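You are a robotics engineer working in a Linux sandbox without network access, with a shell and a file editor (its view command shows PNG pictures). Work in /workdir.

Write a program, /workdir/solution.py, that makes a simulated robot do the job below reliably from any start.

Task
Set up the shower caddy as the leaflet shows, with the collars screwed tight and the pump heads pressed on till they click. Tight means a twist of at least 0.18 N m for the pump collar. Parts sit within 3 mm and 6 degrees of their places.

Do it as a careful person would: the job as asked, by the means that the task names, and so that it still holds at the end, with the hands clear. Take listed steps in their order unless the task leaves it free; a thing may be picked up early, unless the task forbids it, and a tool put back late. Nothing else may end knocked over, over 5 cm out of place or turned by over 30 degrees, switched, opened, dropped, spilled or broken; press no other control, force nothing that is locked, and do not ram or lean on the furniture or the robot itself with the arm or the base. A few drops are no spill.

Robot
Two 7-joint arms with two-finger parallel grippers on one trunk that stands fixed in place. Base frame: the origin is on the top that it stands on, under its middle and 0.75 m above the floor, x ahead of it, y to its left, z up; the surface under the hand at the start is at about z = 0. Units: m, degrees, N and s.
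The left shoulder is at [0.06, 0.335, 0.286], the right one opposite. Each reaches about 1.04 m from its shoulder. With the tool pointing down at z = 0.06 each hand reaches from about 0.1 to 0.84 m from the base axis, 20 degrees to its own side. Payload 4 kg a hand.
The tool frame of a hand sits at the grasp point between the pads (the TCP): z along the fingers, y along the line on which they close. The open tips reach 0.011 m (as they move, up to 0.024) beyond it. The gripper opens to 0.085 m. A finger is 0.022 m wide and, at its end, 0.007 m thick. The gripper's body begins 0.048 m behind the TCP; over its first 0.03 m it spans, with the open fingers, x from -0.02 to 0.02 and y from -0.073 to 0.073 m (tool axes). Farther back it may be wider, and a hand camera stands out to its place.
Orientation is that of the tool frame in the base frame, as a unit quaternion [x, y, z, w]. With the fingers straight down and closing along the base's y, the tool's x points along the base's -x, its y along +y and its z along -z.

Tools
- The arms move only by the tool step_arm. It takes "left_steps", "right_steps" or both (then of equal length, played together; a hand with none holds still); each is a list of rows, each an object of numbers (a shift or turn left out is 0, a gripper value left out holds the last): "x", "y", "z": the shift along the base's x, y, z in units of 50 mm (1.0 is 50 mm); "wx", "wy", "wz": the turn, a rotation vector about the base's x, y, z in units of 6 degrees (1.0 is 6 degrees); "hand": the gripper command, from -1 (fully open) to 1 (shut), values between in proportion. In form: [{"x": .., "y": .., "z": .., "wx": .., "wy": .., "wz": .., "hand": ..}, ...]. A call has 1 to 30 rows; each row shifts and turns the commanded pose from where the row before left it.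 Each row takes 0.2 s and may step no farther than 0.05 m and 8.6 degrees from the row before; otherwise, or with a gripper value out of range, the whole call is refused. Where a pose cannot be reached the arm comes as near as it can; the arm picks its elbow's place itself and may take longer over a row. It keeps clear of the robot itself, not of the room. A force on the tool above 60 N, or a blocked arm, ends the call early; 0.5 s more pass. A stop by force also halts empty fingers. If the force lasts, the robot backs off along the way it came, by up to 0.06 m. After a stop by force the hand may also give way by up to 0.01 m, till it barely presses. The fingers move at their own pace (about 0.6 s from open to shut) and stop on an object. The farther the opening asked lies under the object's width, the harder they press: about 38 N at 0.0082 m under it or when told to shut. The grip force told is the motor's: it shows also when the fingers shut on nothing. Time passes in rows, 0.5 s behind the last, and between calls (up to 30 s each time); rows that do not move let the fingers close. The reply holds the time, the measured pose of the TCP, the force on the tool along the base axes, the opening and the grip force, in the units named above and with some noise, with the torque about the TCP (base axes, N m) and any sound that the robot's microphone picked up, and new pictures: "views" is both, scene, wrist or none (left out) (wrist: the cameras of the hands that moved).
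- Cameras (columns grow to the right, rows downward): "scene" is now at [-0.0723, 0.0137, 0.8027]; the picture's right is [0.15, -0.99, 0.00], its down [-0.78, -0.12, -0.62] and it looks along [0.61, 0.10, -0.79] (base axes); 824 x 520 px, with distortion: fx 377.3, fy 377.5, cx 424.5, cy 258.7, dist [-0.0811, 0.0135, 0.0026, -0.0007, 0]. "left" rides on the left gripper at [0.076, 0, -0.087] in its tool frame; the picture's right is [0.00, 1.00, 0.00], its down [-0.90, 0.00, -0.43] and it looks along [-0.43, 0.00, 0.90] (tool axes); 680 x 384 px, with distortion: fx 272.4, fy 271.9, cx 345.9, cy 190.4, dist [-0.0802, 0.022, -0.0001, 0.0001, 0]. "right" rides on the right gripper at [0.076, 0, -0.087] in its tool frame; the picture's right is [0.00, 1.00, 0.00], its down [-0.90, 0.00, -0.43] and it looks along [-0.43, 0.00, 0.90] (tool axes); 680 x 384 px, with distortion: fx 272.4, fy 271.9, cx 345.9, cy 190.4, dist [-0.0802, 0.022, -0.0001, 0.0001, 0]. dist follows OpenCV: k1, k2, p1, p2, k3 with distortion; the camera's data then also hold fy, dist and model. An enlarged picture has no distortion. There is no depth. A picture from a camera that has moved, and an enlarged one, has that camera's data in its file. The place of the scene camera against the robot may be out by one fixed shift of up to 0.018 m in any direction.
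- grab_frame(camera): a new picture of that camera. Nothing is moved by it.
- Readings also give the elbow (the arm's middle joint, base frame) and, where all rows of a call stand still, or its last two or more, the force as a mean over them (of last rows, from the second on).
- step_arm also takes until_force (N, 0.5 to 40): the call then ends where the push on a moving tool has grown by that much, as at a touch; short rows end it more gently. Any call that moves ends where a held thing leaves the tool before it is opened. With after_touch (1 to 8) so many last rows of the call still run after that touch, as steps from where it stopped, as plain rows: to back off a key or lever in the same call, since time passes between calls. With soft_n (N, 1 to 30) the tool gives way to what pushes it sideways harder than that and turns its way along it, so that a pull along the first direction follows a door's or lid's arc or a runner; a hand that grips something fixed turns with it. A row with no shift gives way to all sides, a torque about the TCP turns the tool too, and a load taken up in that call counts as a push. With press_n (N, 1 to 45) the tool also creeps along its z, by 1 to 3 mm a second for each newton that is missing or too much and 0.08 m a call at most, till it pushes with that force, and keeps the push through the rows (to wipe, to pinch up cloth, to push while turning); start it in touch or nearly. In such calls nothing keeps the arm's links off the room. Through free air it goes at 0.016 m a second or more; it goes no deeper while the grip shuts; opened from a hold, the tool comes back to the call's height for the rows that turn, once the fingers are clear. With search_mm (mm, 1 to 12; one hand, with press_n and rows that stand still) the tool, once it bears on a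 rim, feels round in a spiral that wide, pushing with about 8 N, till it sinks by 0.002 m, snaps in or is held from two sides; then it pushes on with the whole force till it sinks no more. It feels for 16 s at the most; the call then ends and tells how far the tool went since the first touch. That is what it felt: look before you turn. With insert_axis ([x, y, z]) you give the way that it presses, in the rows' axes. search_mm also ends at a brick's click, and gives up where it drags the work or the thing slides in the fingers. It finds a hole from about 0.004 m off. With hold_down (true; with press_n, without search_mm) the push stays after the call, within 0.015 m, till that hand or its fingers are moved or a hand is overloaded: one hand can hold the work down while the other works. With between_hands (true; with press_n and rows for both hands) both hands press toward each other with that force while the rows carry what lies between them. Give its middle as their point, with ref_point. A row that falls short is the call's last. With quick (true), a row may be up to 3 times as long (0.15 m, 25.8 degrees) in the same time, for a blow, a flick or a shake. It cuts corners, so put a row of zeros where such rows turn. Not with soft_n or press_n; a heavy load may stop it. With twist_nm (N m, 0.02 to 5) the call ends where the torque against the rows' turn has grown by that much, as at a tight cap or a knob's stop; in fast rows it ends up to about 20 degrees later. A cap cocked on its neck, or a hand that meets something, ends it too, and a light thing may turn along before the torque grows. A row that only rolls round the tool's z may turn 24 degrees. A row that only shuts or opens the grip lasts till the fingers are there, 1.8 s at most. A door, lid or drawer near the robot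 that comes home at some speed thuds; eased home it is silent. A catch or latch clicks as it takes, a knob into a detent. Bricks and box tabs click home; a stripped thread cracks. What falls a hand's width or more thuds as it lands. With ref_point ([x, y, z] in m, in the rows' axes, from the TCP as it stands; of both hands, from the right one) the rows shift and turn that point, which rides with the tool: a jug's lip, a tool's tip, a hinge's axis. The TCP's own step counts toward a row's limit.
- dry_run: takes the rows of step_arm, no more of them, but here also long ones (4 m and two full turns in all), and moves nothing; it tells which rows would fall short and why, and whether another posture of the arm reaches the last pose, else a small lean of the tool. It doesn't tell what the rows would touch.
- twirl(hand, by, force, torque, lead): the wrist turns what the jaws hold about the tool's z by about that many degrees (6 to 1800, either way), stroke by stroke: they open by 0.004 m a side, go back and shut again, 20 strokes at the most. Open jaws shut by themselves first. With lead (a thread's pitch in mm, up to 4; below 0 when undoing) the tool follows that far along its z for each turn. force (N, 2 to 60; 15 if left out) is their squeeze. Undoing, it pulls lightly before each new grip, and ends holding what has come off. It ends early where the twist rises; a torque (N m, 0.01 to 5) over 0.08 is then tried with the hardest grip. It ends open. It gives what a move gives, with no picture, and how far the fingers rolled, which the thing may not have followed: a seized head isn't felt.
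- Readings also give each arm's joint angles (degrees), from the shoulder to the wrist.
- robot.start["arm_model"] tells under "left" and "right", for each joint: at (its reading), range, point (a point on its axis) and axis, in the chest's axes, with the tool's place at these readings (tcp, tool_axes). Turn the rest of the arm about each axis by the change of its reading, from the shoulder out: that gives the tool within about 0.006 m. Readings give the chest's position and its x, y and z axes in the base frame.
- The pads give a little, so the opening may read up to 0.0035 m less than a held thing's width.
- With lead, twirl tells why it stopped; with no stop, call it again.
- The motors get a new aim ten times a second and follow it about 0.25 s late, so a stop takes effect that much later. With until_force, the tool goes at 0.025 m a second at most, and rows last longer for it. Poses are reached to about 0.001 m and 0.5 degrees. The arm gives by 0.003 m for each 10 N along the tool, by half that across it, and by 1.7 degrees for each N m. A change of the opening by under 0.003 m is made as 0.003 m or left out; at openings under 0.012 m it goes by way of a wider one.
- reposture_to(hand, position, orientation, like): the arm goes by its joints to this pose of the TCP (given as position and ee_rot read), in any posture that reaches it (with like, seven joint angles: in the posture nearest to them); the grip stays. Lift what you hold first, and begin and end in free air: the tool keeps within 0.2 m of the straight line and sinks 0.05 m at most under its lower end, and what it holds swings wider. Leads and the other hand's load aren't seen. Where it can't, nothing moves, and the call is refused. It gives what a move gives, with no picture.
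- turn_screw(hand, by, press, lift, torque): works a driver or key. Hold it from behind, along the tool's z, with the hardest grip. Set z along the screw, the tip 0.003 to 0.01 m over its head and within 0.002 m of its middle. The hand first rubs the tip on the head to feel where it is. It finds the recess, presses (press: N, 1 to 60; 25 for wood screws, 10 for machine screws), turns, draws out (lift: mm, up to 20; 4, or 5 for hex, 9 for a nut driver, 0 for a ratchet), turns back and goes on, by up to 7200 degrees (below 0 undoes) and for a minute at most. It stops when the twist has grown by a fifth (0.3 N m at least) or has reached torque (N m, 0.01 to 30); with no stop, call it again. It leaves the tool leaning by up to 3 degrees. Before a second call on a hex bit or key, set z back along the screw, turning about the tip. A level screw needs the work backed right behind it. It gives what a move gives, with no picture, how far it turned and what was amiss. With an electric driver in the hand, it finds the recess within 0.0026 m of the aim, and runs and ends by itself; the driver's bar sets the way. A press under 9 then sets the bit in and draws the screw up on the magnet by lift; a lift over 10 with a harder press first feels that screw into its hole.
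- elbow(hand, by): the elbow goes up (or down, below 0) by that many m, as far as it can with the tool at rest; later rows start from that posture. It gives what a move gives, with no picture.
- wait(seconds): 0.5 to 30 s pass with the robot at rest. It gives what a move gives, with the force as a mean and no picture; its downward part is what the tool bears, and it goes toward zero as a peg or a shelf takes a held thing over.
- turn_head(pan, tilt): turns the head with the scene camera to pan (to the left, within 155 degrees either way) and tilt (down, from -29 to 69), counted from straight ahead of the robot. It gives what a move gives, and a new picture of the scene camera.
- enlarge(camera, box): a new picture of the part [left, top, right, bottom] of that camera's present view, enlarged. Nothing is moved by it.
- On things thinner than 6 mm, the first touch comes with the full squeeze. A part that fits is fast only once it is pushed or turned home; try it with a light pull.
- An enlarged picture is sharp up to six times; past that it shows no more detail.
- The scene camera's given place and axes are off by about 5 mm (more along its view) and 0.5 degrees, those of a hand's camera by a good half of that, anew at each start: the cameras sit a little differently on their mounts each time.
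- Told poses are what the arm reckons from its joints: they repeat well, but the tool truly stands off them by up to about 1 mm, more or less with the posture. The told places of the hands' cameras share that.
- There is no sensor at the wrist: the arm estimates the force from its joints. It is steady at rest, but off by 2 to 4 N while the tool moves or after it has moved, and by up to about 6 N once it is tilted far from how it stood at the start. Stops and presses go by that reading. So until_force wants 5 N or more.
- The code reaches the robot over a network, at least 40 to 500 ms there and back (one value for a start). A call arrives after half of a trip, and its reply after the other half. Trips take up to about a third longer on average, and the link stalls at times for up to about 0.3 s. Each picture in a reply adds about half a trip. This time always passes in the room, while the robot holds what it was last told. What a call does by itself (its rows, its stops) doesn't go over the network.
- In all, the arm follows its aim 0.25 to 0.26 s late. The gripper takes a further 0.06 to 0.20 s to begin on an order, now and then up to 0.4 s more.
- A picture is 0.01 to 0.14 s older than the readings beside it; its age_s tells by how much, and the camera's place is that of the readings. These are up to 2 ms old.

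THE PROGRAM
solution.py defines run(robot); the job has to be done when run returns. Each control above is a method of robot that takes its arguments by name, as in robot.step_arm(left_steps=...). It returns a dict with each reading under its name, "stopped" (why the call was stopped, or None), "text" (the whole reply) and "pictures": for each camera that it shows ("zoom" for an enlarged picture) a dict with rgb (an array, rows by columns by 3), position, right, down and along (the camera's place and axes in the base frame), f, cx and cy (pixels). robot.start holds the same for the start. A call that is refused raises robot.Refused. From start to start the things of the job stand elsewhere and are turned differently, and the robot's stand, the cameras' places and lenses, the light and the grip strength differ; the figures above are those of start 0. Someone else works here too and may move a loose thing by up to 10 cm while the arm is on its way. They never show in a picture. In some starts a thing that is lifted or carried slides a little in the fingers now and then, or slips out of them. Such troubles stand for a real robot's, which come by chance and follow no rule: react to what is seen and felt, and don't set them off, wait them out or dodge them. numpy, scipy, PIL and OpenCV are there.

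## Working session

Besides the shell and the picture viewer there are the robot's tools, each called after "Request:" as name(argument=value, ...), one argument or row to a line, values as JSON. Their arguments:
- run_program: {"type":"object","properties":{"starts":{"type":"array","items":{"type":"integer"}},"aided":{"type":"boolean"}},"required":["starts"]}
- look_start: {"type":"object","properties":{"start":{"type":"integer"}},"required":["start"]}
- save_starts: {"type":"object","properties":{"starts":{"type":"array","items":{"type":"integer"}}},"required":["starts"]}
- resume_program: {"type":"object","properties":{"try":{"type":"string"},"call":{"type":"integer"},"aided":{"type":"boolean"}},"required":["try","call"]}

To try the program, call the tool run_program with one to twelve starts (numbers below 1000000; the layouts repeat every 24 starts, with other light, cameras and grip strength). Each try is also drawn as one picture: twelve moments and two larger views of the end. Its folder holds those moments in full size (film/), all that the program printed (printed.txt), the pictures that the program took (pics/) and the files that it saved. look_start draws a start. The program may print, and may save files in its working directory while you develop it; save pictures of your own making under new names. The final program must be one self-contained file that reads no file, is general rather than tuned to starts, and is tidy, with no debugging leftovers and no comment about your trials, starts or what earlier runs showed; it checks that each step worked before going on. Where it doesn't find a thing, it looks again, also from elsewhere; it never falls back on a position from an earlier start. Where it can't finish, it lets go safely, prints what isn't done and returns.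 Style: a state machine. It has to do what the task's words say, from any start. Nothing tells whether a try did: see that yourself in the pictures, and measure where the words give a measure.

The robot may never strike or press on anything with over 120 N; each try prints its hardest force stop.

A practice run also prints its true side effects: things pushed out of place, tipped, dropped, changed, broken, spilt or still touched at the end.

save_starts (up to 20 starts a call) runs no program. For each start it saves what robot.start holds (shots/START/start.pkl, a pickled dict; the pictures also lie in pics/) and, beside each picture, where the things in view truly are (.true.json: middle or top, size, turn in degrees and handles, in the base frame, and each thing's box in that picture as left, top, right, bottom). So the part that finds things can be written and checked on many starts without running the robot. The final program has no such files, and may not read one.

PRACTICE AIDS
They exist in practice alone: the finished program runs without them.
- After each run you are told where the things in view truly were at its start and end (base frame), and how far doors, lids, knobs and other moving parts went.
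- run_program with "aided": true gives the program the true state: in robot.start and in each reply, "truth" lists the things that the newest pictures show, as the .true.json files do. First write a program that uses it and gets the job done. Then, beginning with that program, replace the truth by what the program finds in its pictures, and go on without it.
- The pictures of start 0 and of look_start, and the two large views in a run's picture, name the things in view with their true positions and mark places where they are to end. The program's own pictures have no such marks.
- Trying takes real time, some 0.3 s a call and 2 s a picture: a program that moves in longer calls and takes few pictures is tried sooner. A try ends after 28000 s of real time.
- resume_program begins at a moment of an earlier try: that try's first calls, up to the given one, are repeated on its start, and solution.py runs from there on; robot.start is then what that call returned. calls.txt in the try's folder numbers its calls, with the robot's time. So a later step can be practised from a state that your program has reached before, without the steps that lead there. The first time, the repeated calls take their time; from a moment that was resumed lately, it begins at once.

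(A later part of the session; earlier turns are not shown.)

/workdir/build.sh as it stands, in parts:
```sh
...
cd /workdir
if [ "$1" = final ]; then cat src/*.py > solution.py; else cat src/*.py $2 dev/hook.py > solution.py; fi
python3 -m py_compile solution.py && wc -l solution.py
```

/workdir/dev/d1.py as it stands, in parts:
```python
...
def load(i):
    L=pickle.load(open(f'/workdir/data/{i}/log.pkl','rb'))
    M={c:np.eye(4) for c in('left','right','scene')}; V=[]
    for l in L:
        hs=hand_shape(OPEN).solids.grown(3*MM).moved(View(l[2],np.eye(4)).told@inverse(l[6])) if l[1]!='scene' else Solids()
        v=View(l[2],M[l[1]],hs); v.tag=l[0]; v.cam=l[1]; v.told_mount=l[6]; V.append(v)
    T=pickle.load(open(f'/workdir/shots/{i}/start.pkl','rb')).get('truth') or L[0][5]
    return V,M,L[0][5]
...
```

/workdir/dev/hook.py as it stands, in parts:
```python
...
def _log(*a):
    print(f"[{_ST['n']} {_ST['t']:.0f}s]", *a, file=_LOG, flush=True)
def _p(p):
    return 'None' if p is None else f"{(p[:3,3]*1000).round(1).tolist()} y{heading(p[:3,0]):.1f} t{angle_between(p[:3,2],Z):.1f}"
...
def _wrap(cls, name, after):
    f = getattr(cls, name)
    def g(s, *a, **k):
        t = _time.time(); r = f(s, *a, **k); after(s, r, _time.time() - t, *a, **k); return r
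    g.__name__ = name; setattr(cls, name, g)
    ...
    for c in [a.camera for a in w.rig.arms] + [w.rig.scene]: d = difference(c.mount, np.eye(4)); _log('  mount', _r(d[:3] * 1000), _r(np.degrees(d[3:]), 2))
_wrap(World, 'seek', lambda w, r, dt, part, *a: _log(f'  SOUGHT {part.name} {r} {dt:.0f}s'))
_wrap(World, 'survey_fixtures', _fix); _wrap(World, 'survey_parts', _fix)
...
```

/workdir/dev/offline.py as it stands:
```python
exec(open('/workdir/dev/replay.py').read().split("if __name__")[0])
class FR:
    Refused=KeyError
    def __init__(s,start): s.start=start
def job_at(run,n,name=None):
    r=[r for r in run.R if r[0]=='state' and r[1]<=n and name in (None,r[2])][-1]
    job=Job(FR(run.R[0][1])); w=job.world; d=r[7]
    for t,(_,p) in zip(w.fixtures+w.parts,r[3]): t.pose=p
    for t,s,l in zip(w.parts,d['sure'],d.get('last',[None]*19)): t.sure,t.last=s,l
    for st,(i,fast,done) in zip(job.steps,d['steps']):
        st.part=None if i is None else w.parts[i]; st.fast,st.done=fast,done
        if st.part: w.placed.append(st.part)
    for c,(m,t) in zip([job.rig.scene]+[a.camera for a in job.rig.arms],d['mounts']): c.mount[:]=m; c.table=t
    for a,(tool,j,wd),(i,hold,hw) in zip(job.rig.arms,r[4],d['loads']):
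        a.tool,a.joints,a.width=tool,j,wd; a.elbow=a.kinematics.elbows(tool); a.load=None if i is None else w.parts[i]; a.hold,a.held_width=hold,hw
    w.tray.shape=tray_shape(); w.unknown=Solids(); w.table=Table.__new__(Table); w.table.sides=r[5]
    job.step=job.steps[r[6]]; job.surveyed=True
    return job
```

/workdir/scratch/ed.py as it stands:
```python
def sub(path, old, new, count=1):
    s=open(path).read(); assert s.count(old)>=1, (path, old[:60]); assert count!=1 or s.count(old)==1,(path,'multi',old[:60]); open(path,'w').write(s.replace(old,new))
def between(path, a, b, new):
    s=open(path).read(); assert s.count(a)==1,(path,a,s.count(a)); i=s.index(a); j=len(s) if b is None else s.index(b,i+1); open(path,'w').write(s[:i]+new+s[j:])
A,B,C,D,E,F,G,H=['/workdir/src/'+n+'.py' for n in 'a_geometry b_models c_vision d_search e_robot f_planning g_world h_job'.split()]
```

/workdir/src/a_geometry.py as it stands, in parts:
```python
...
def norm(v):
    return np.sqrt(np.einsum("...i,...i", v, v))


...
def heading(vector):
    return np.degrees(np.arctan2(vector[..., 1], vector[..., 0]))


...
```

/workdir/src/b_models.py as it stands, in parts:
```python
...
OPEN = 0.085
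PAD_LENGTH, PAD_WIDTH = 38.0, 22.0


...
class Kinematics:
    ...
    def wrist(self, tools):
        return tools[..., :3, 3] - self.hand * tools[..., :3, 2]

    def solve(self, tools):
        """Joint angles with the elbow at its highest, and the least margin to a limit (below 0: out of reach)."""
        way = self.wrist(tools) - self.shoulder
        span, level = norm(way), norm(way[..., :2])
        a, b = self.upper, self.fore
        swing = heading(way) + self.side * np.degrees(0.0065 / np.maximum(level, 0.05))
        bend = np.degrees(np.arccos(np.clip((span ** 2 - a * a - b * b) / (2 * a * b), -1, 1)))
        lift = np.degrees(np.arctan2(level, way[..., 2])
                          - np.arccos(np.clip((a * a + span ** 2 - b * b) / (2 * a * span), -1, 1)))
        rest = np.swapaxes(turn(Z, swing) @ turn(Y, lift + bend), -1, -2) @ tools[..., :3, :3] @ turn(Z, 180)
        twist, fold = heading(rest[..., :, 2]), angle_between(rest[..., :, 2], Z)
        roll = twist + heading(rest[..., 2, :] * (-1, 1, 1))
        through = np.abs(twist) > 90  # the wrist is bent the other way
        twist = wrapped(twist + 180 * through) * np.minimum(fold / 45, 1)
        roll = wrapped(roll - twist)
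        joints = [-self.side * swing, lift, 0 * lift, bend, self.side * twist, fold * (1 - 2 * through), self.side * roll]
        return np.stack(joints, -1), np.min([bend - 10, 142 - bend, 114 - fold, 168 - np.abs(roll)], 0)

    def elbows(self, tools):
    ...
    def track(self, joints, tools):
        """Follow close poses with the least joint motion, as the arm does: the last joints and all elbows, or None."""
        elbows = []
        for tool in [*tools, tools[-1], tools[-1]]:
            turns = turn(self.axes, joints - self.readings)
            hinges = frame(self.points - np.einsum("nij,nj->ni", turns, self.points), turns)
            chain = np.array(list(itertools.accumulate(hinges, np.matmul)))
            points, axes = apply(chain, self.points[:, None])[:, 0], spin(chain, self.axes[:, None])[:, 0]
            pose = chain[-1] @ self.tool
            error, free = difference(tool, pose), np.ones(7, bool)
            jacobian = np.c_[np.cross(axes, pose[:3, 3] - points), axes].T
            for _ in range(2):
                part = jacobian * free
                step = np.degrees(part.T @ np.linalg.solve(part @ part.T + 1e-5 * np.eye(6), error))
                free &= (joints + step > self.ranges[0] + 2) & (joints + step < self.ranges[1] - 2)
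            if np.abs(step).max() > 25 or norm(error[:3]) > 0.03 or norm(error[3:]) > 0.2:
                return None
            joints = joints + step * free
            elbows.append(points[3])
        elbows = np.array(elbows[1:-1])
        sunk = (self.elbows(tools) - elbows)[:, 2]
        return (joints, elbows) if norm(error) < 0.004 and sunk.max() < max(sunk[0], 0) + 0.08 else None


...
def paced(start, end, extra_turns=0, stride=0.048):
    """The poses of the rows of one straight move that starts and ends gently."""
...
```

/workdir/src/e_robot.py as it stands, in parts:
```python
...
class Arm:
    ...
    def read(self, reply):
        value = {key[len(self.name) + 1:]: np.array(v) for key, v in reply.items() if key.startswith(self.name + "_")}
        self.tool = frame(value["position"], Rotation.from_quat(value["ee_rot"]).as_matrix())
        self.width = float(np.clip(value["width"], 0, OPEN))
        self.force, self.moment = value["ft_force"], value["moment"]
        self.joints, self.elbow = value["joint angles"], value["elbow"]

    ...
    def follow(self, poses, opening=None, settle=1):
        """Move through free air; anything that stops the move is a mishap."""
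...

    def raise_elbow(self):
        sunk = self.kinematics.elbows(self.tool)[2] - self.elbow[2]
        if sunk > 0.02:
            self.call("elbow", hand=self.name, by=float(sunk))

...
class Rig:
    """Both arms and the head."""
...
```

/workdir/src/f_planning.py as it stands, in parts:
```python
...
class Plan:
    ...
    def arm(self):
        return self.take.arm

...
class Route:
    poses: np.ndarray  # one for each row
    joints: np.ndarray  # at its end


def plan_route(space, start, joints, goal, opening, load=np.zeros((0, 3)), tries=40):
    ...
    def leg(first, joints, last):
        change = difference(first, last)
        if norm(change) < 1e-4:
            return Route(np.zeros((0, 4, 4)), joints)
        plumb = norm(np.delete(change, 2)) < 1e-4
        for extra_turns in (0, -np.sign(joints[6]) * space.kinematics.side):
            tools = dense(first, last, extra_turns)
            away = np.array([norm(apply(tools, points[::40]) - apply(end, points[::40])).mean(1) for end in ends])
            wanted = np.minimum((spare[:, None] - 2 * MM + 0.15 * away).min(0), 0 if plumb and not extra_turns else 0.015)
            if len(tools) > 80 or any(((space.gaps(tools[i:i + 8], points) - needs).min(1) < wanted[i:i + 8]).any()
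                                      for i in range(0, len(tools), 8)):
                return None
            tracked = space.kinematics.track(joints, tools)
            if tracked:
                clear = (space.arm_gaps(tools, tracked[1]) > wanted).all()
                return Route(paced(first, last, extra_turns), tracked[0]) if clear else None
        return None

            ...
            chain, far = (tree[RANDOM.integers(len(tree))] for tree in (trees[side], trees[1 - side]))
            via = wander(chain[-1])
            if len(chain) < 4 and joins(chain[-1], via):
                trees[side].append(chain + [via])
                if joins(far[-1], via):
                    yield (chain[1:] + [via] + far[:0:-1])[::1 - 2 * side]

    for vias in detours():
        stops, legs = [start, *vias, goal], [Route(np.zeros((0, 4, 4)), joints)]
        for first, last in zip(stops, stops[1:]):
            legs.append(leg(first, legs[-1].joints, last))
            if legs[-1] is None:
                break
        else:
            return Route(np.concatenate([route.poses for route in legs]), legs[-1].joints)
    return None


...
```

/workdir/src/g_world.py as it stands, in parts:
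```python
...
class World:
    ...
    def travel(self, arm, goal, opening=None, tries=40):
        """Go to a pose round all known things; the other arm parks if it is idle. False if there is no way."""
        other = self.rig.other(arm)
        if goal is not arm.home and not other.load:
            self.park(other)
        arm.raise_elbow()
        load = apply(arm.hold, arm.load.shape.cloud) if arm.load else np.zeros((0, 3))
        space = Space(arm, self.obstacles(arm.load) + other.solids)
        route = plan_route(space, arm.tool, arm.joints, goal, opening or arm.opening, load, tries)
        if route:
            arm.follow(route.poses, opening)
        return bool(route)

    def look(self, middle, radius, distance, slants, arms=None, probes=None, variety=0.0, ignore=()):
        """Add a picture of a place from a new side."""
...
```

```bash
cd /workdir && export OMP_NUM_THREADS=1 OPENBLAS_NUM_THREADS=1 && cat > scratch/r3.py <<'E'
exec(open('/workdir/dev/offline.py').read())
for d in sorted(glob.glob('/workdir/runs/02[0-3]_start*')+glob.glob('/workdir/runs/01[89]_start*')):
    try: R=pickle.load(open(d+'/rec.pkl','rb'))
    except Exception as e: continue
    rig=Rig(FR(R[0][1])); out=[]
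    for r in R:
        if r[0]=='state':
            for a,(tool,j,w) in zip(rig.arms,r[4]):
                way=a.kinematics.wrist(tool)-a.kinematics.shoulder
                if norm(way[:2])<0.16 or abs(j[2])>60 or j[1]<-45: out.append(f"{r[1]}{r[2][:4]} {a.name[0]} L{norm(way[:2]):.2f} h{heading(way):.0f} q{np.round(j[:3]).astype(int).tolist()}")
    print(d.split('/')[-1],len(out),'; '.join(out[::max(1,len(out)//3)][:4]))
E
python3 scratch/r3.py 2>&1 | cut -c1-220; sed -n 108,114p runs/023_start47/calls.txt | cut -c1-200
```

```text
018_start1 0 
018_start13 1 0surv r L0.38 h20 q[-31, 21, -73]
018_start18 0 
018_start19 13 0surv r L0.40 h6 q[-44, 36, -85]; 217lowe l L0.55 h-43 q[-124, -40, -150]; 232chec l L0.60 h-43 q[-111, -63, -100]; 234appr l L0.60 h-43 q[-111, -63, -100]
018_start2 42 100gras r L0.63 h57 q[37, 65, -75]; 155alig r L0.36 h-20 q[-74, 36, -102]; 202find r L0.36 h-20 q[-74, 33, -98]
018_start22 1 0surv r L0.42 h9 q[-36, 30, -71]
018_start4 0 
018_start8 9 0surv r L0.44 h13 q[-26, 31, -61]; 77rele l L0.59 h-13 q[-16, 97, -77]; 81find l L0.60 h-10 q[-18, 96, -77]
019_start10 3 0surv l L0.38 h-21 q[-26, 20, -64]; 76gras l L0.14 h-71 q[6, -32, -30]; 81carr l L0.16 h-64 q[3, -25, -36]
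019_start11 3 385offe l L0.36 h9 q[-55, 63, -77]; 387appr l L0.36 h9 q[-55, 63, -77]; 390gras l L0.36 h9 q[-55, 63, -77]
019_start14 0 
019_start16 3 345offe r L0.51 h1 q[-31, 48, -62]; 347appr r L0.51 h1 q[-31, 48, -62]; 350gras r L0.51 h1 q[-31, 48, -62]
019_start20 2 235gras r L0.46 h-4 q[36, 56, 71]; 238carr r L0.45 h-4 q[36, 56, 71]
019_start3 1 0surv r L0.41 h7 q[-41, 30, -79]
019_start5 2 0surv l L0.40 h-24 q[-20, 23, -66]; 0surv r L0.46 h15 q[-22, 32, -61]
019_start6 1 0surv l L0.45 h-14 q[-26, 34, -66]
020_start0 5 493reco l L0.68 h-33 q[18, 96, -69]; 493take l L0.68 h-33 q[18, 96, -69]; 1249offe r L0.42 h21 q[-20, 56, -67]; 1251appr r L0.42 h21 q[-20, 56, -67]
020_start1 2 697gras l L0.46 h12 q[-49, 80, -67]; 702carr l L0.46 h7 q[-46, 84, -72]
020_start12 21 0surv r L0.38 h21 q[-30, 21, -72]; 95plan r L0.35 h62 q[105, 69, 69]; 97reco r L0.35 h61 q[105, 69, 69]
020_start15 1 0surv r L0.33 h14 q[125, -30, 77]
020_start17 1 977gras r L0.70 h6 q[-7, 76, -60]
020_start3 4 0surv r L0.41 h7 q[-41, 30, -79]; 288offe l L0.55 h-25 q[-8, 93, -73]; 290appr l L0.55 h-25 q[-8, 93, -73]; 293gras l L0.55 h-25 q[-8, 93, -73]
020_start5 2 0surv l L0.40 h-24 q[-20, 23, -66]; 0surv r L0.46 h15 q[-22, 32, -61]
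020_start7 80 0surv l L0.48 h-9 q[-29, 42, -72]; 482plan l L0.36 h20 q[-75, 32, -97]; 557reco l L0.36 h20 q[-75, 32, -96]; 622plan l L0.37 h20 q[-74, 33, -97]
021_start10 1 0surv l L0.38 h-21 q[-26, 20, -64]
021_start11 0 
021_start14 0 
021_start16 0 
021_start20 0 
021_start6 1 0surv l L0.45 h-14 q[-26, 34, -66]
021_start9 0 
Traceback (most recent call last):
  File "/workdir/scratch/r3.py", line 5, in <module>
    rig=Rig(FR(R[0][1])); out=[]
  File "/workdir/src/e_robot.py", line 147, in __init__
    self.arms = [Arm(name, robot) for name in ("left", "right")]
                 ~~~^^^^^^^^^^^^^
  File "/workdir/src/e_robot.py", line 40, in __init__
    self.lens = View(robot.start["pictures"][name], self.camera)
                     ~~~~~~~~~~~~~~~~~~~~~~~^^^^^^
KeyError: 'left'
108 238.0 s step_arm
109 238.2 s enlarge
110 238.4 s enlarge
111 247.3 s step_arm
112 249.4 s step_arm
113 252.8 s elbow
114 256.2 s step_arm
```

```bash
cd /workdir && grep -n "raise_elbow\|\.poses\b" src/h_job.py src/g_world.py | head; for d in runs/021_* runs/023_*; do echo $d $(grep -h "  elbow " $d/log.txt | sed -E "s/^\[([0-9]+) .*elbow (.).*'by': ([0-9.]{4}).*/\1\2:\3/" | tr '\n' ' '); done | cut -c1-260; grep -h "  elbow " runs/023_start47/log.txt | head -4 | cut -c1-300
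```

```text
src/g_world.py:65:        arm.raise_elbow()
src/g_world.py:70:            arm.follow(route.poses, opening)
runs/021_start10 107r:0.05 247l:0.02 397r:0.02
runs/021_start11 183r:0.02 231l:0.02 368r:0.02
runs/021_start14 85r:0.02 253r:0.02 333r:0.02 380l:0.05 659r:0.06
runs/021_start16 208l:0.02 323r:0.07 356l:0.02 459r:0.05 500r:0.02
runs/021_start20 30r:0.03 33r:0.03 170l:0.03
runs/021_start6 393r:0.02 446l:0.02
runs/021_start9 243r:0.03 361l:0.02 492l:0.02
runs/023_start24 205l:0.03 213r:0.02 248l:0.05 268l:0.10 295l:0.02 354r:0.03 364r:0.05 401l:0.06 427r:0.09
runs/023_start25 30r:0.02 48r:0.02 234l:0.03 253l:0.02 416r:0.04 434l:0.02
runs/023_start28 30r:0.02 92r:0.03 167r:0.03 227r:0.02 280r:0.02 300r:0.02 331r:0.13 392r:0.02 460r:0.04 511r:0.02 572r:0.02 589l:0.03 607r:0.03 643l:0.02 691l:0.02 709r:0.02 729r:0.04 762r:0.03 810r:0.03 840r:0.02 897l:0.03 917r:0.03 927r:0.02
runs/023_start29 199r:0.02 315r:0.02 369l:0.03
runs/023_start38 85r:0.02 243r:0.02 312r:0.02 356r:0.02 463l:0.02
runs/023_start45 30r:0.02 258l:0.02 394l:0.02 426l:0.05
runs/023_start47 30r:0.04 33r:0.03 113r:0.22 125r:0.02 141r:0.02 152r:0.02 168r:0.03 180r:0.10 192r:0.03 211r:0.02 229r:0.04
[30 70s]     elbow right {'by': 0.04241346189873285}  F [-0.4, -1.7, 0.3] w 0.0852
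[33 76s]     elbow right {'by': 0.03165352990283288}  F [-0.5, -1.1, 0.0] w 0.0852
[113 253s]     elbow right {'by': 0.22480038970710842} the right upper arm leant on something, up to 10 N|hardest press of base, trunk or arm so far: 82 N|stops so far: 1 F [0.9, -2.9, -0.2] w 0.0413
[125 284s]     elbow right {'by': 0.029984967350509928} hardest press of base, trunk or arm so far: 82 N|stops so far: 3, the hardest at 69 N F [0.3, -0.8, 0.3] w 0.0413
```

```bash
cd /workdir/scratch && export OMP_NUM_THREADS=1 OPENBLAS_NUM_THREADS=1 && python3 - <<'E'
exec(open('ed.py').read())
sub(F,'''    poses: np.ndarray  # one for each row
''','''    legs: list  # for each straight move, the poses of its rows
''')
sub(F,'''            return Route(np.zeros((0, 4, 4)), joints)
''','''            return Route([], joints)
''')
sub(F,'''Route(paced(first, last, extra_turns), tracked[0])''','''Route([paced(first, last, extra_turns)], tracked[0])''')
sub(F,'''        stops, legs = [start, *vias, goal], [Route(np.zeros((0, 4, 4)), joints)]
        for first, last in zip(stops, stops[1:]):
            legs.append(leg(first, legs[-1].joints, last))
            if legs[-1] is None:
                break
        else:
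            return Route(np.concatenate([route.poses for route in legs]), legs[-1].joints)
''','''        stops, route = [start, *vias, goal], Route([], joints)
        for first, last in zip(stops, stops[1:]):
            more = leg(first, route.joints, last)
            if more is None:
                break
            route = Route(route.legs + more.legs, more.joints)
        else:
            return route
''')
sub(G,'''        if route:
            arm.follow(route.poses, opening)
''','''        if route:
            for poses in route.legs or [[]]:
                arm.follow(poses, opening)
                arm.raise_elbow(0.04)
''')
sub(G,"        arm.raise_elbow()\n","        arm.raise_elbow(0.02)\n")
sub(E,'''    def raise_elbow(self):
        sunk = self.kinematics.elbows(self.tool)[2] - self.elbow[2]
        if sunk > 0.02:''','''    def raise_elbow(self, slack):
        sunk = self.kinematics.elbows(self.tool)[2] - self.elbow[2]
        if sunk > slack:''')
sub(B,'''        return np.stack(joints, -1), np.min([bend - 10, 142 - bend, 114 - fold, 168 - np.abs(roll)], 0)
''','''        margins = [bend - 10, 142 - bend, 114 - fold, 168 - np.abs(roll), 300 * (level - OVERHEAD)]
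        return np.stack(joints, -1), np.min(margins, 0)
''')
sub(B,'''        elbows = []
        for tool in [*tools''','''        levels = norm((self.wrist(tools) - self.shoulder)[:, :2])
        if levels.min() < min(OVERHEAD + 0.02, levels[0], levels[-1]) - 0.01:
            return None
        elbows = []
        for tool in [*tools''')
sub(B,'''PAD_LENGTH, PAD_WIDTH = 38.0, 22.0
''','''PAD_LENGTH = 38.0
OVERHEAD = 0.14  # with the wrist nearer than this to the shoulder's axis, the arm may flip over
''')
E
cd .. && grep -n "PAD_WIDTH" src/*.py dev/*.py; sed -n 135,539p src/h_job.py
```

```text
        open_steps = [step for step in self.steps if not step.done]
        if not open_steps:
            return State.FINISH if self.inspected else State.INSPECT
        self.step = open_steps[0]
        return State.CHECK if self.step.part else State.FIND

    def seek(self, part):
        seats = [self.world.caddy.pose @ step.rest for step in self.steps if step.kind.name == part.name and not step.part]
        return self.world.seek(part, seats)

    def find(self):
        step = self.step
        loose = [part for part in self.loose_parts if part.name == step.kind.name]
        if not any(part.sure for part in loose):
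            if not self.seek(min(loose, key=lambda part: (part.pose is None, part.last is None))):
                raise Setback("it is not to be found")
        for part in loose:
            if part.sure and not step.free and self.verdict(part.pose):
                step.part = part
                self.world.placed.append(part)
                return State.CHECK
        return State.PLAN

    def held_station(self):
        """The station at which the holding arm now is."""
        arm = self.holder
        return in_air(arm, Grip(inverse(arm.hold), arm.width, 0).measured(arm.load.shape), arm.tool)

    def moves_in_hand(self, poses, entry):
        """Plans that bring the held part to one of some poses."""
        take, part = self.held_station(), self.holder.load
        leaves = Stations(self.world.space(take.arm, part), [take.grip], poses, entry, 0.008)
        return [Plan(leave.cost, part, take.grip.tool, take, leave) for leave in leaves.each_pose()]

    def in_the_way(self):
        """The loose parts that lie where the step's part has to go in."""
        step = self.step
        sweep = apply(raised(self.seat, np.linspace(0, step.drop + step.entry, 8)), step.kind.shape.cloud).reshape(-1, 3)
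        return [part for part in self.loose_parts if part.sure and part.solids.distances(sweep).min() < 2 * MM]

    def plan(self):
        step, kind, arms, holder, blockers = self.step, self.step.kind, self.rig.arms, self.holder, self.in_the_way()
        if holder and (blockers or holder.load.name != kind.name):
            return State.SET_DOWN
        parts = [holder.load] if holder else blockers or [p for p in self.loose_parts if p.sure and p.name == kind.name]
        wanted = [part for part in parts if part.name == kind.name and len(blockers) < 2]
        goals, whim = raised(self.seat, step.drop) @ kind.symmetries, 0.3 * step.tries
        spaces = {part: {arm: self.world.space(arm, part) for arm in arms} for part in parts}
        takes, leaves = {}, {}
        for part, arm in itertools.product(parts, arms):
            takes[part, arm] = self.kinds[part.name].takes(spaces[part][arm], part.pose)
            leaves[part, arm] = Stations(spaces[part][arm], kind.grips, goals, step.entry, 0.008)

        def each_take(part):
            return [self.held_station()] if holder else [take for arm in arms for take in takes[part, arm].each_grip()]

        def direct():
            if holder:
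                return self.moves_in_hand(goals, step.entry)
            return heapq.merge(*(transfers(part, takes[part, arm], leaves[part, arm], whim, 0.3 * arm.parked)
                                 for part, arm in itertools.product(wanted, arms)))

        def by_both_hands():
            for part in wanted:
                last = [leave for arm in arms for leave in leaves[part, arm].each_grip()]
                yield from hand_overs(part, kind, each_take(part), last, spaces[part], whim)

        def by_the_table():
            yield from sorted(Plan(take.cost + whim * RANDOM.exponential(), part, inverse(part.pose) @ take.tool, take)
                              for part in parts if not holder for take in each_take(part))

        for move in itertools.chain(*(itertools.islice(way(), 25) for way in (direct, by_both_hands, by_the_table))):
            if rehearse(move, spaces[move.part]):
                self.move, self.part = move, move.part
                return State.CARRY if holder else State.APPROACH
        if holder:
            return State.SET_DOWN
        for self.part in parts:
            self.slide = next(drags(self.part, self.kinds[self.part.name], spaces[self.part], self.world.table), None)
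            if self.slide:
                return State.DRAG
        for part in parts:
            part.sure = False
        raise Setback("there is no way to move it")

    def confirm(self, arm):
        """See that the part is still where it was, and measure its pose."""
        part, world = self.part, self.world
        world.views = self.rig.stereo(arm, dome(part.middle, 1.2 * part.shape.radius + 0.01))
        flat = not self.holder and np.abs(part.pose[2, :3]).max() > 0.9999
        starts = [part.pose, *shifted(part.pose, 0.004 * yawed(6)[:, :3, 0])]
        finding = world.sight(part, world.views, (2, 2, 0.3, 0.5, 0.5, 3) if flat else (2, 2, 1, 2, 2, 3), starts, np.eye(3))
        if finding.fits:
            part.pose = finding.pose
            world.check_way_up(part, world.views)
        elif not self.holder:
            part.lose()
            raise Mishap("it is not where it was")

    def drag(self):
        (arm, first, last), part = self.slide, self.part
        if not self.world.travel(arm, raised(first, 0.025), SHUT, tries=200):
            raise Setback("there is no way to it")
        self.confirm(arm)
        part.sure, self.world.views = False, []
        if arm.feel(raised(first, -0.016), -Z):
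            shift = (last - first)[:3, 3]
            arm.step(as_rows(arm.tool, paced(arm.tool, shifted(arm.tool, shift), stride=0.004)),
                     press_n=10, insert_axis=[0, 0, -1])
            part.pose = shifted(part.pose, (arm.tool - first)[:3, 3] * (1, 1, 0))
        arm.straight(raised(arm.tool, 0.028), 0.015)
        part.last = part.pose
        raise Mishap("it had to be slid along")

    def approach(self):
        move = self.move
        if not self.world.travel(move.arm, backed(self.part.pose @ move.grasp, move.take.back), move.take.opening, 200):
            raise Setback("there is no way to it")
        self.confirm(move.arm)
        return State.GRASP

    def grasp(self):
        move, part, giver = self.move, self.part, self.holder
        arm, take, tool = move.arm, move.take, part.pose @ move.grasp
        self.world.views = []
        met = arm.feel(tool, tool[:3, 2], force=8) and arm.error(tool) > 0.004
        if not met and not giver and take.grip.depth < 4 * MM:  # a flat thing: the fingertips go down to what it lies on
            arm.feel(raised(tool, -0.005), -Z)
        if not met:
            arm.grip(0)
        if met or not -4.5 * MM < arm.width - take.grip.width < 2.5 * MM:
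            arm.grip(take.opening)
            arm.straight(backed(tool, take.back), 0.015)
            part.sure = bool(giver)
            raise Setback("the fingers met something on the way" if met else "the fingers missed it")
        planned = inverse(move.grasp)  # the pads centre the part and square it; the rest stays as it was
        arm.load, arm.hold = part, nudged(planned, difference(inverse(arm.tool) @ part.pose, planned) * (1, 0, 1, 0, 1, 0))
        arm.held_width, self.fumbles, self.inspected = arm.width, 0, False
        if giver:
            self.let_go(giver, self.given)
            self.world.park(giver)
        else:
            arm.straight(raised(arm.tool, take.rise), 0.015)
        return State.CARRY if move.leave else State.SET_DOWN

    def let_go(self, arm, station):
        arm.load = None
        arm.grip(station.opening)
        arm.straight(backed(arm.tool, station.back), 0.02)
        self.world.views = []

    def carry(self):
        move, arm = self.move, self.move.arm
        if not self.world.travel(arm, raised(move.goal @ inverse(arm.hold), move.leave.rise), tries=200):
            raise Setback("there is no way to carry it")
        return State.OFFER if move.then else State.ALIGN

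    def offer(self):
        arm, part = self.move.arm, self.part
        views = self.rig.stereo(arm, dome(part.middle, 1.2 * part.shape.radius + 0.01))
        self.world.sight_load(arm, views, self.step.kind.wobble, self.fumbles > 0)
        self.given, self.move = self.move.leave, self.move.then
        return State.APPROACH

    def seen_seat(self, views):
        """The seat as some pictures show it: over the part that has to be met, or midway to it for a free part."""
        step, world = self.step, self.world
        world.track_caddy(views)
        if not step.guide:
            return self.seat
        guide = world.sight(step.guide.part, views, (1, 1, 0.3, 0.1, 0.1, 0.5))
        return shifted(self.seat, (guide.pose - step.guide.part.pose)[:3, 3] * (1, 1, 0) / (2 if step.free else 1))

    def align(self):
        arm, step, part, world = self.move.arm, self.step, self.part, self.world
        symmetry = inverse(raised(self.seat, step.drop)) @ self.move.goal
        for wary in (self.fumbles > 0, False, False):
            views = self.rig.stereo(arm, np.vstack([apply(part.pose, part.shape.hull),
                                                    dome(apply(self.seat, part.shape.middle), part.shape.radius + 0.025)]))
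            if world.sight_load(arm, views, step.kind.wobble, wary).support < 0.25:
                raise Setback("it does not show in the fingers as it should")
            self.target = raised(self.seen_seat(views[:1]), step.drop) @ symmetry
            tool = self.target @ inverse(arm.hold)
            if arm.error(raised(tool, step.entry)) < 4 * MM:
                break
            space = world.space(arm, part)
            if space.room(raised(tool, np.linspace(step.slack / 2, step.entry, 4)), arm.width) < 0.3:
                raise Setback("it has slid too far in the fingers")
            arm.straight(raised(tool, step.entry), 0.01)
        return State.LOWER

    @property
    def height(self):
        """How far the held part still is above the place where it is let go."""
        return (self.part.pose - self.target)[2, 3]

    def lower(self):
        arm, step = self.move.arm, self.step
        tool, firm = self.target @ inverse(arm.hold), step.fastening is State.PRESS
        arm.heard = ""
        if not arm.feel(raised(tool, step.entry - 0.005), -Z):
            arm.feel(raised(tool, -0.003), -Z)
        if firm:
            arm.push_down(17, 1.6)
        stuck = self.height > step.slack
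        if stuck:
            arm.push_down(17 if firm else 10, 1, search_mm=4)
        if firm or stuck:
            arm.ease()
        arm.check_load()
        step.fast = firm and "snap" in arm.heard
        if self.height > step.slack and not step.fast:
            arm.straight(raised(arm.tool, step.entry - self.height), 0.015)
            raise Setback("it does not go in")
        return State.RELEASE

    def release(self):
        self.step.part = self.part
        self.world.placed.append(self.part)
        self.part.pose = self.resting_pose
        self.let_go(self.move.arm, self.move.leave)
        return State.CENTRE if self.step.free else State.CHECK

    def centre(self):
        step, part, world = self.step, self.step.part, self.world
        for _ in range(2):
            world.look(part.middle, 0.085, 0.2, (10, 22), [self.move.arm], variety=3, ignore=[part])
        seat = self.seen_seat(world.views)
        finding = world.sight(part, world.views, (2, 2, 0.3, 0.3, 0.3, 3))
        if not finding.fits or norm((finding.pose - seat)[:2, 3]) < min(1.2 + 0.2 * step.tries, 2) * MM:
            return State.CHECK
        world.placed.remove(part)
        part.pose, step.part = finding.pose, None
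        raise Setback("it is off the middle")

    def verdict(self, pose):
        """The state that follows if the step's part is at this pose; None if it is out of its place."""
        step, off = self.step, inverse(self.seat) @ pose
        if step.kind.sits(pose, self.seat) and (step.fast or not step.fastening):
            return State.CHOOSE
        leaning = angle_between(off[:3, 2], Z) > (14 if step.fastening is State.PRESS else 6)
        if not step.fastening or leaning or norm(off[:2, 3]) > 4 * MM or not -3 * MM < off[2, 3] < step.drop + 5 * MM:
            return None
        if step.fastening is State.PRESS and step.fast and abs(heading(off[:3, 0])) > 3:
            return State.TURN
        return step.fastening

    def check(self):
        step, part, world = self.step, self.step.part, self.world
        part.pose = self.resting_pose
        middle, radius = part.middle, 1.2 * part.shape.radius + 0.02
        arm = min(self.rig.arms, key=lambda arm: norm(arm.tool[:3, 3] - middle))
        if norm(arm.tool[:3, 3] - middle) < 0.15:
            world.views.append(self.rig.shoot(arm, dome(middle, radius)))
        else:
            world.look(middle, radius, 0.25, (10, 22, 33, 45), ignore=[part])
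        world.views.append(self.rig.glance(dome(middle, radius)))
        starts = [part.pose @ at(yaw=yaw) for yaw in (range(-24, 25, 6) if step.fastening is State.PRESS else [0])]
        finding = world.sight(part, world.views[-2:], (1.5, 1.5, 1.5, 3, 3, 3), starts)
        state = self.verdict(finding.pose) if finding.fits else None
        if state is (step.fastening if step.fastening and not step.fast else State.CHOOSE):
            part.pose = finding.pose
        else:
            world.examine(part)
            found, part.pose = part.pose, self.resting_pose
            world.track_caddy(world.views[-3:-1] + [self.rig.glance(dome(world.caddy.middle, 0.19))])
            part.pose = found
            state = self.verdict(part.pose) if part.sure else None
        if state is not State.CHOOSE and (step.fast or self.covered(step)):
            step.tries += 1
            if not state or step.tries > TRIES / 2:
                print(f"{part.name}: it can't be taken out again, but does not seem to sit quite right")
                state = State.CHOOSE
        if not state:
            world.placed.remove(part)
            part.last, step.part = self.resting_pose, None
            raise (Setback if part.sure else Mishap)("it does not sit in its place")
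        if state is State.CHOOSE:
            part.pose, part.sure, step.done = self.seat, True, True
        return state

    def reach_over(self, place, depth, count, opening):
        """Bring the handier hand over a place, in one of count turns; gives it and its pose with the tips at depth."""
        tools = backed(place @ yawed(count) @ frame(rotation=DOWN), tip_reach(opening) - depth)
        options = [(cost + abs(arm.kinematics.solve(tool)[0][6]) / 100 + 3 * arm.error(tool), arm, tool)
                   for arm in self.rig.arms for tool, cost in zip(tools, posture_cost(arm.kinematics, tools))]
        for _, arm, tool in sorted(options, key=lambda option: option[0])[:8]:
            if self.world.travel(arm, raised(tool, 0.05 if opening > SHUT else 0.02), opening):
                self.world.views, arm.heard = [], ""
                return arm, tool
        raise Setback("there is no way to get at it")

    def tighten(self):
        step, opening = self.step, 0.05
        arm, tool = self.reach_over(raised(self.seat, 0.012), 0, 24, opening)
        if not arm.feel(tool, -Z, force=8):
            for by in [-540] * step.fast + [720] * 3:  # one that is fast too high up is undone first
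                text = arm.call("twirl", hand=arm.name, by=by, force=20, torque=TWIST, lead=3 if by > 0 else -3)["text"]
                step.fast = by > 0 and "rose to the torque" in text
                arm.grip(opening)
                if step.fast:
                    break
                arm.straight(frame(tool[:3, 3], arm.tool[:3, :3]))
        arm.straight(raised(arm.tool, 0.05), 0.015)
        if not step.fast:
            raise Setback("it does not get tight")
        return State.CHECK

    def press(self):
        step = self.step
        arm, tool = self.reach_over(raised(self.seat, HEAD_TOP + CLICK), 0, 12, SHUT)
        if arm.feel(raised(tool, -CLICK - 0.003), -Z):
            for force in (30, 45, 45):
                if "snap" not in arm.heard:
                    arm.push_down(force, 2)
            step.fast = step.fast or "snap" in arm.heard or (tool - arm.tool)[2, 3] > CLICK - MM
            arm.ease()
        arm.step(as_rows(arm.tool, paced(arm.tool, raised(arm.tool, 0.01), stride=0.004)))
        arm.straight(raised(tool, 0.018), 0.01, opening=0.04)
        if not step.fast:
            raise Setback("it does not click")
        return State.CHECK

    def turn(self):
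        yaw, opening = heading((inverse(self.seat) @ self.step.part.pose)[:3, 0]), 0.04
        arm, tool = self.reach_over(raised(self.seat, HEAD_TOP) @ at(yaw=yaw), 0.012, 2, opening)
        if not arm.feel(tool, -Z, force=8):
            arm.grip(0)
            arm.step(as_rows(arm.tool, paced(arm.tool, arm.tool @ at(yaw=yaw))) + [{}, {}])
            arm.grip(opening)
        arm.straight(raised(arm.tool, 0.025), 0.015)
        return State.CHECK

    def set_down(self):
        arm, part, world = self.holder, self.holder.load, self.world
        places = list(resting_places(part, world.table, world.obstacles(part)))
        for fall, poses in itertools.product((0, 0.012, 0.03), places):
            for move in self.moves_in_hand(raised(poses, fall), 0.02)[:3]:
                if world.travel(arm, move.leave.above):
                    arm.feel(raised(move.leave.tool, -0.005), -Z)
                    self.let_go(arm, move.leave)
                    part.last, part.sure = part.pose, False
                    raise Mishap("it had to be put down")
        raise Setback("there is no place to put it down")

    def recover(self):
        for arm in self.rig.arms:
            if arm.load:
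                arm.grip(0)
                if not arm.has_load:
                    arm.load.lose()
                    arm.load, self.disturbed = None, True
        if self.holder:
            self.world.park(self.rig.other(self.holder))
            if self.given_up or self.fumbles > 3:
                return State.SET_DOWN
        if self.given_up:
            return State.FINISH
        return State.TAKE_STOCK if self.disturbed else State.PLAN if self.holder else State.CHOOSE

    def doubt_placed_parts(self):
        """Reopen the steps whose parts the latest pictures do not show in their seats."""
        for step in self.steps:
            if step.done and not self.covered(step):
                finding = self.world.sight(step.part, self.world.views, (1.5, 1.5, 1.5, 2, 2, 2))
                step.done = finding.seen < 0.3 or finding.fits and step.kind.sits(finding.pose, step.part.pose)

    def take_stock(self):
        world = self.world
        world.review()
        self.doubt_placed_parts()
        for part in self.loose_parts:
            finding = part.sure and world.sight(part, world.views, (2, 2, 1, 2, 2, 3))
            if finding and finding.seen > 0.3 and not finding.fits:
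                part.last, part.sure = part.pose, False
        for part in sorted(self.loose_parts, key=lambda part: -part.shape.radius):
            if not part.sure and part.last is not None:
                self.seek(part)
        self.disturbed = False
        return State.PLAN if self.holder else State.CHOOSE

    def inspect(self):
        world = self.world
        world.views = []
        for _ in range(3):
            world.look(world.caddy.middle + 0.04 * Z, 0.19, 0.36, (22, 33, 45), ignore=[world.caddy, *world.placed])
        world.track_caddy(world.views)
        self.doubt_placed_parts()
        self.inspected = True
        return State.CHOOSE

    def finish(self):
        self.world.park_both()
        return State.DONE


def run(robot):
    job, state = Job(robot), State.SURVEY
    while state is not State.DONE:
        try:
            state = getattr(job, state.name.lower())()
        except (Setback, robot.Refused, ValueError) as setback:
            state = job.after(setback)
    undone = [step.kind.name for step in job.steps if not step.done]
    print("not done: " + ", ".join(undone) if undone else "the caddy is set up")
```

```bash
cd /workdir && python3 - <<'E'
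s=open('dev/hook.py').read()
s=s.replace("_wrap(World, 'seek',","_wrap(World, 'find_fixture', lambda w, f, dt, t, *a: _log(f'  fixfind {t.name}', f and f'{_p(f.pose)} p{f.support:.2f} {dt:.0f}s'))\n_wrap(World, 'seek',")
open('dev/hook.py','w').write(s)
E
cat build.sh; ./build.sh dev; python3 -c "
import ast;ast.parse(open('/workdir/solution.py').read())"
```

```text
#!/bin/bash
# ./build.sh final | dev [extra.py]
cd /workdir
if [ "$1" = final ]; then cat src/*.py > solution.py; else cat src/*.py $2 dev/hook.py > solution.py; fi
python3 -m py_compile solution.py && wc -l solution.py
2909 solution.py
```

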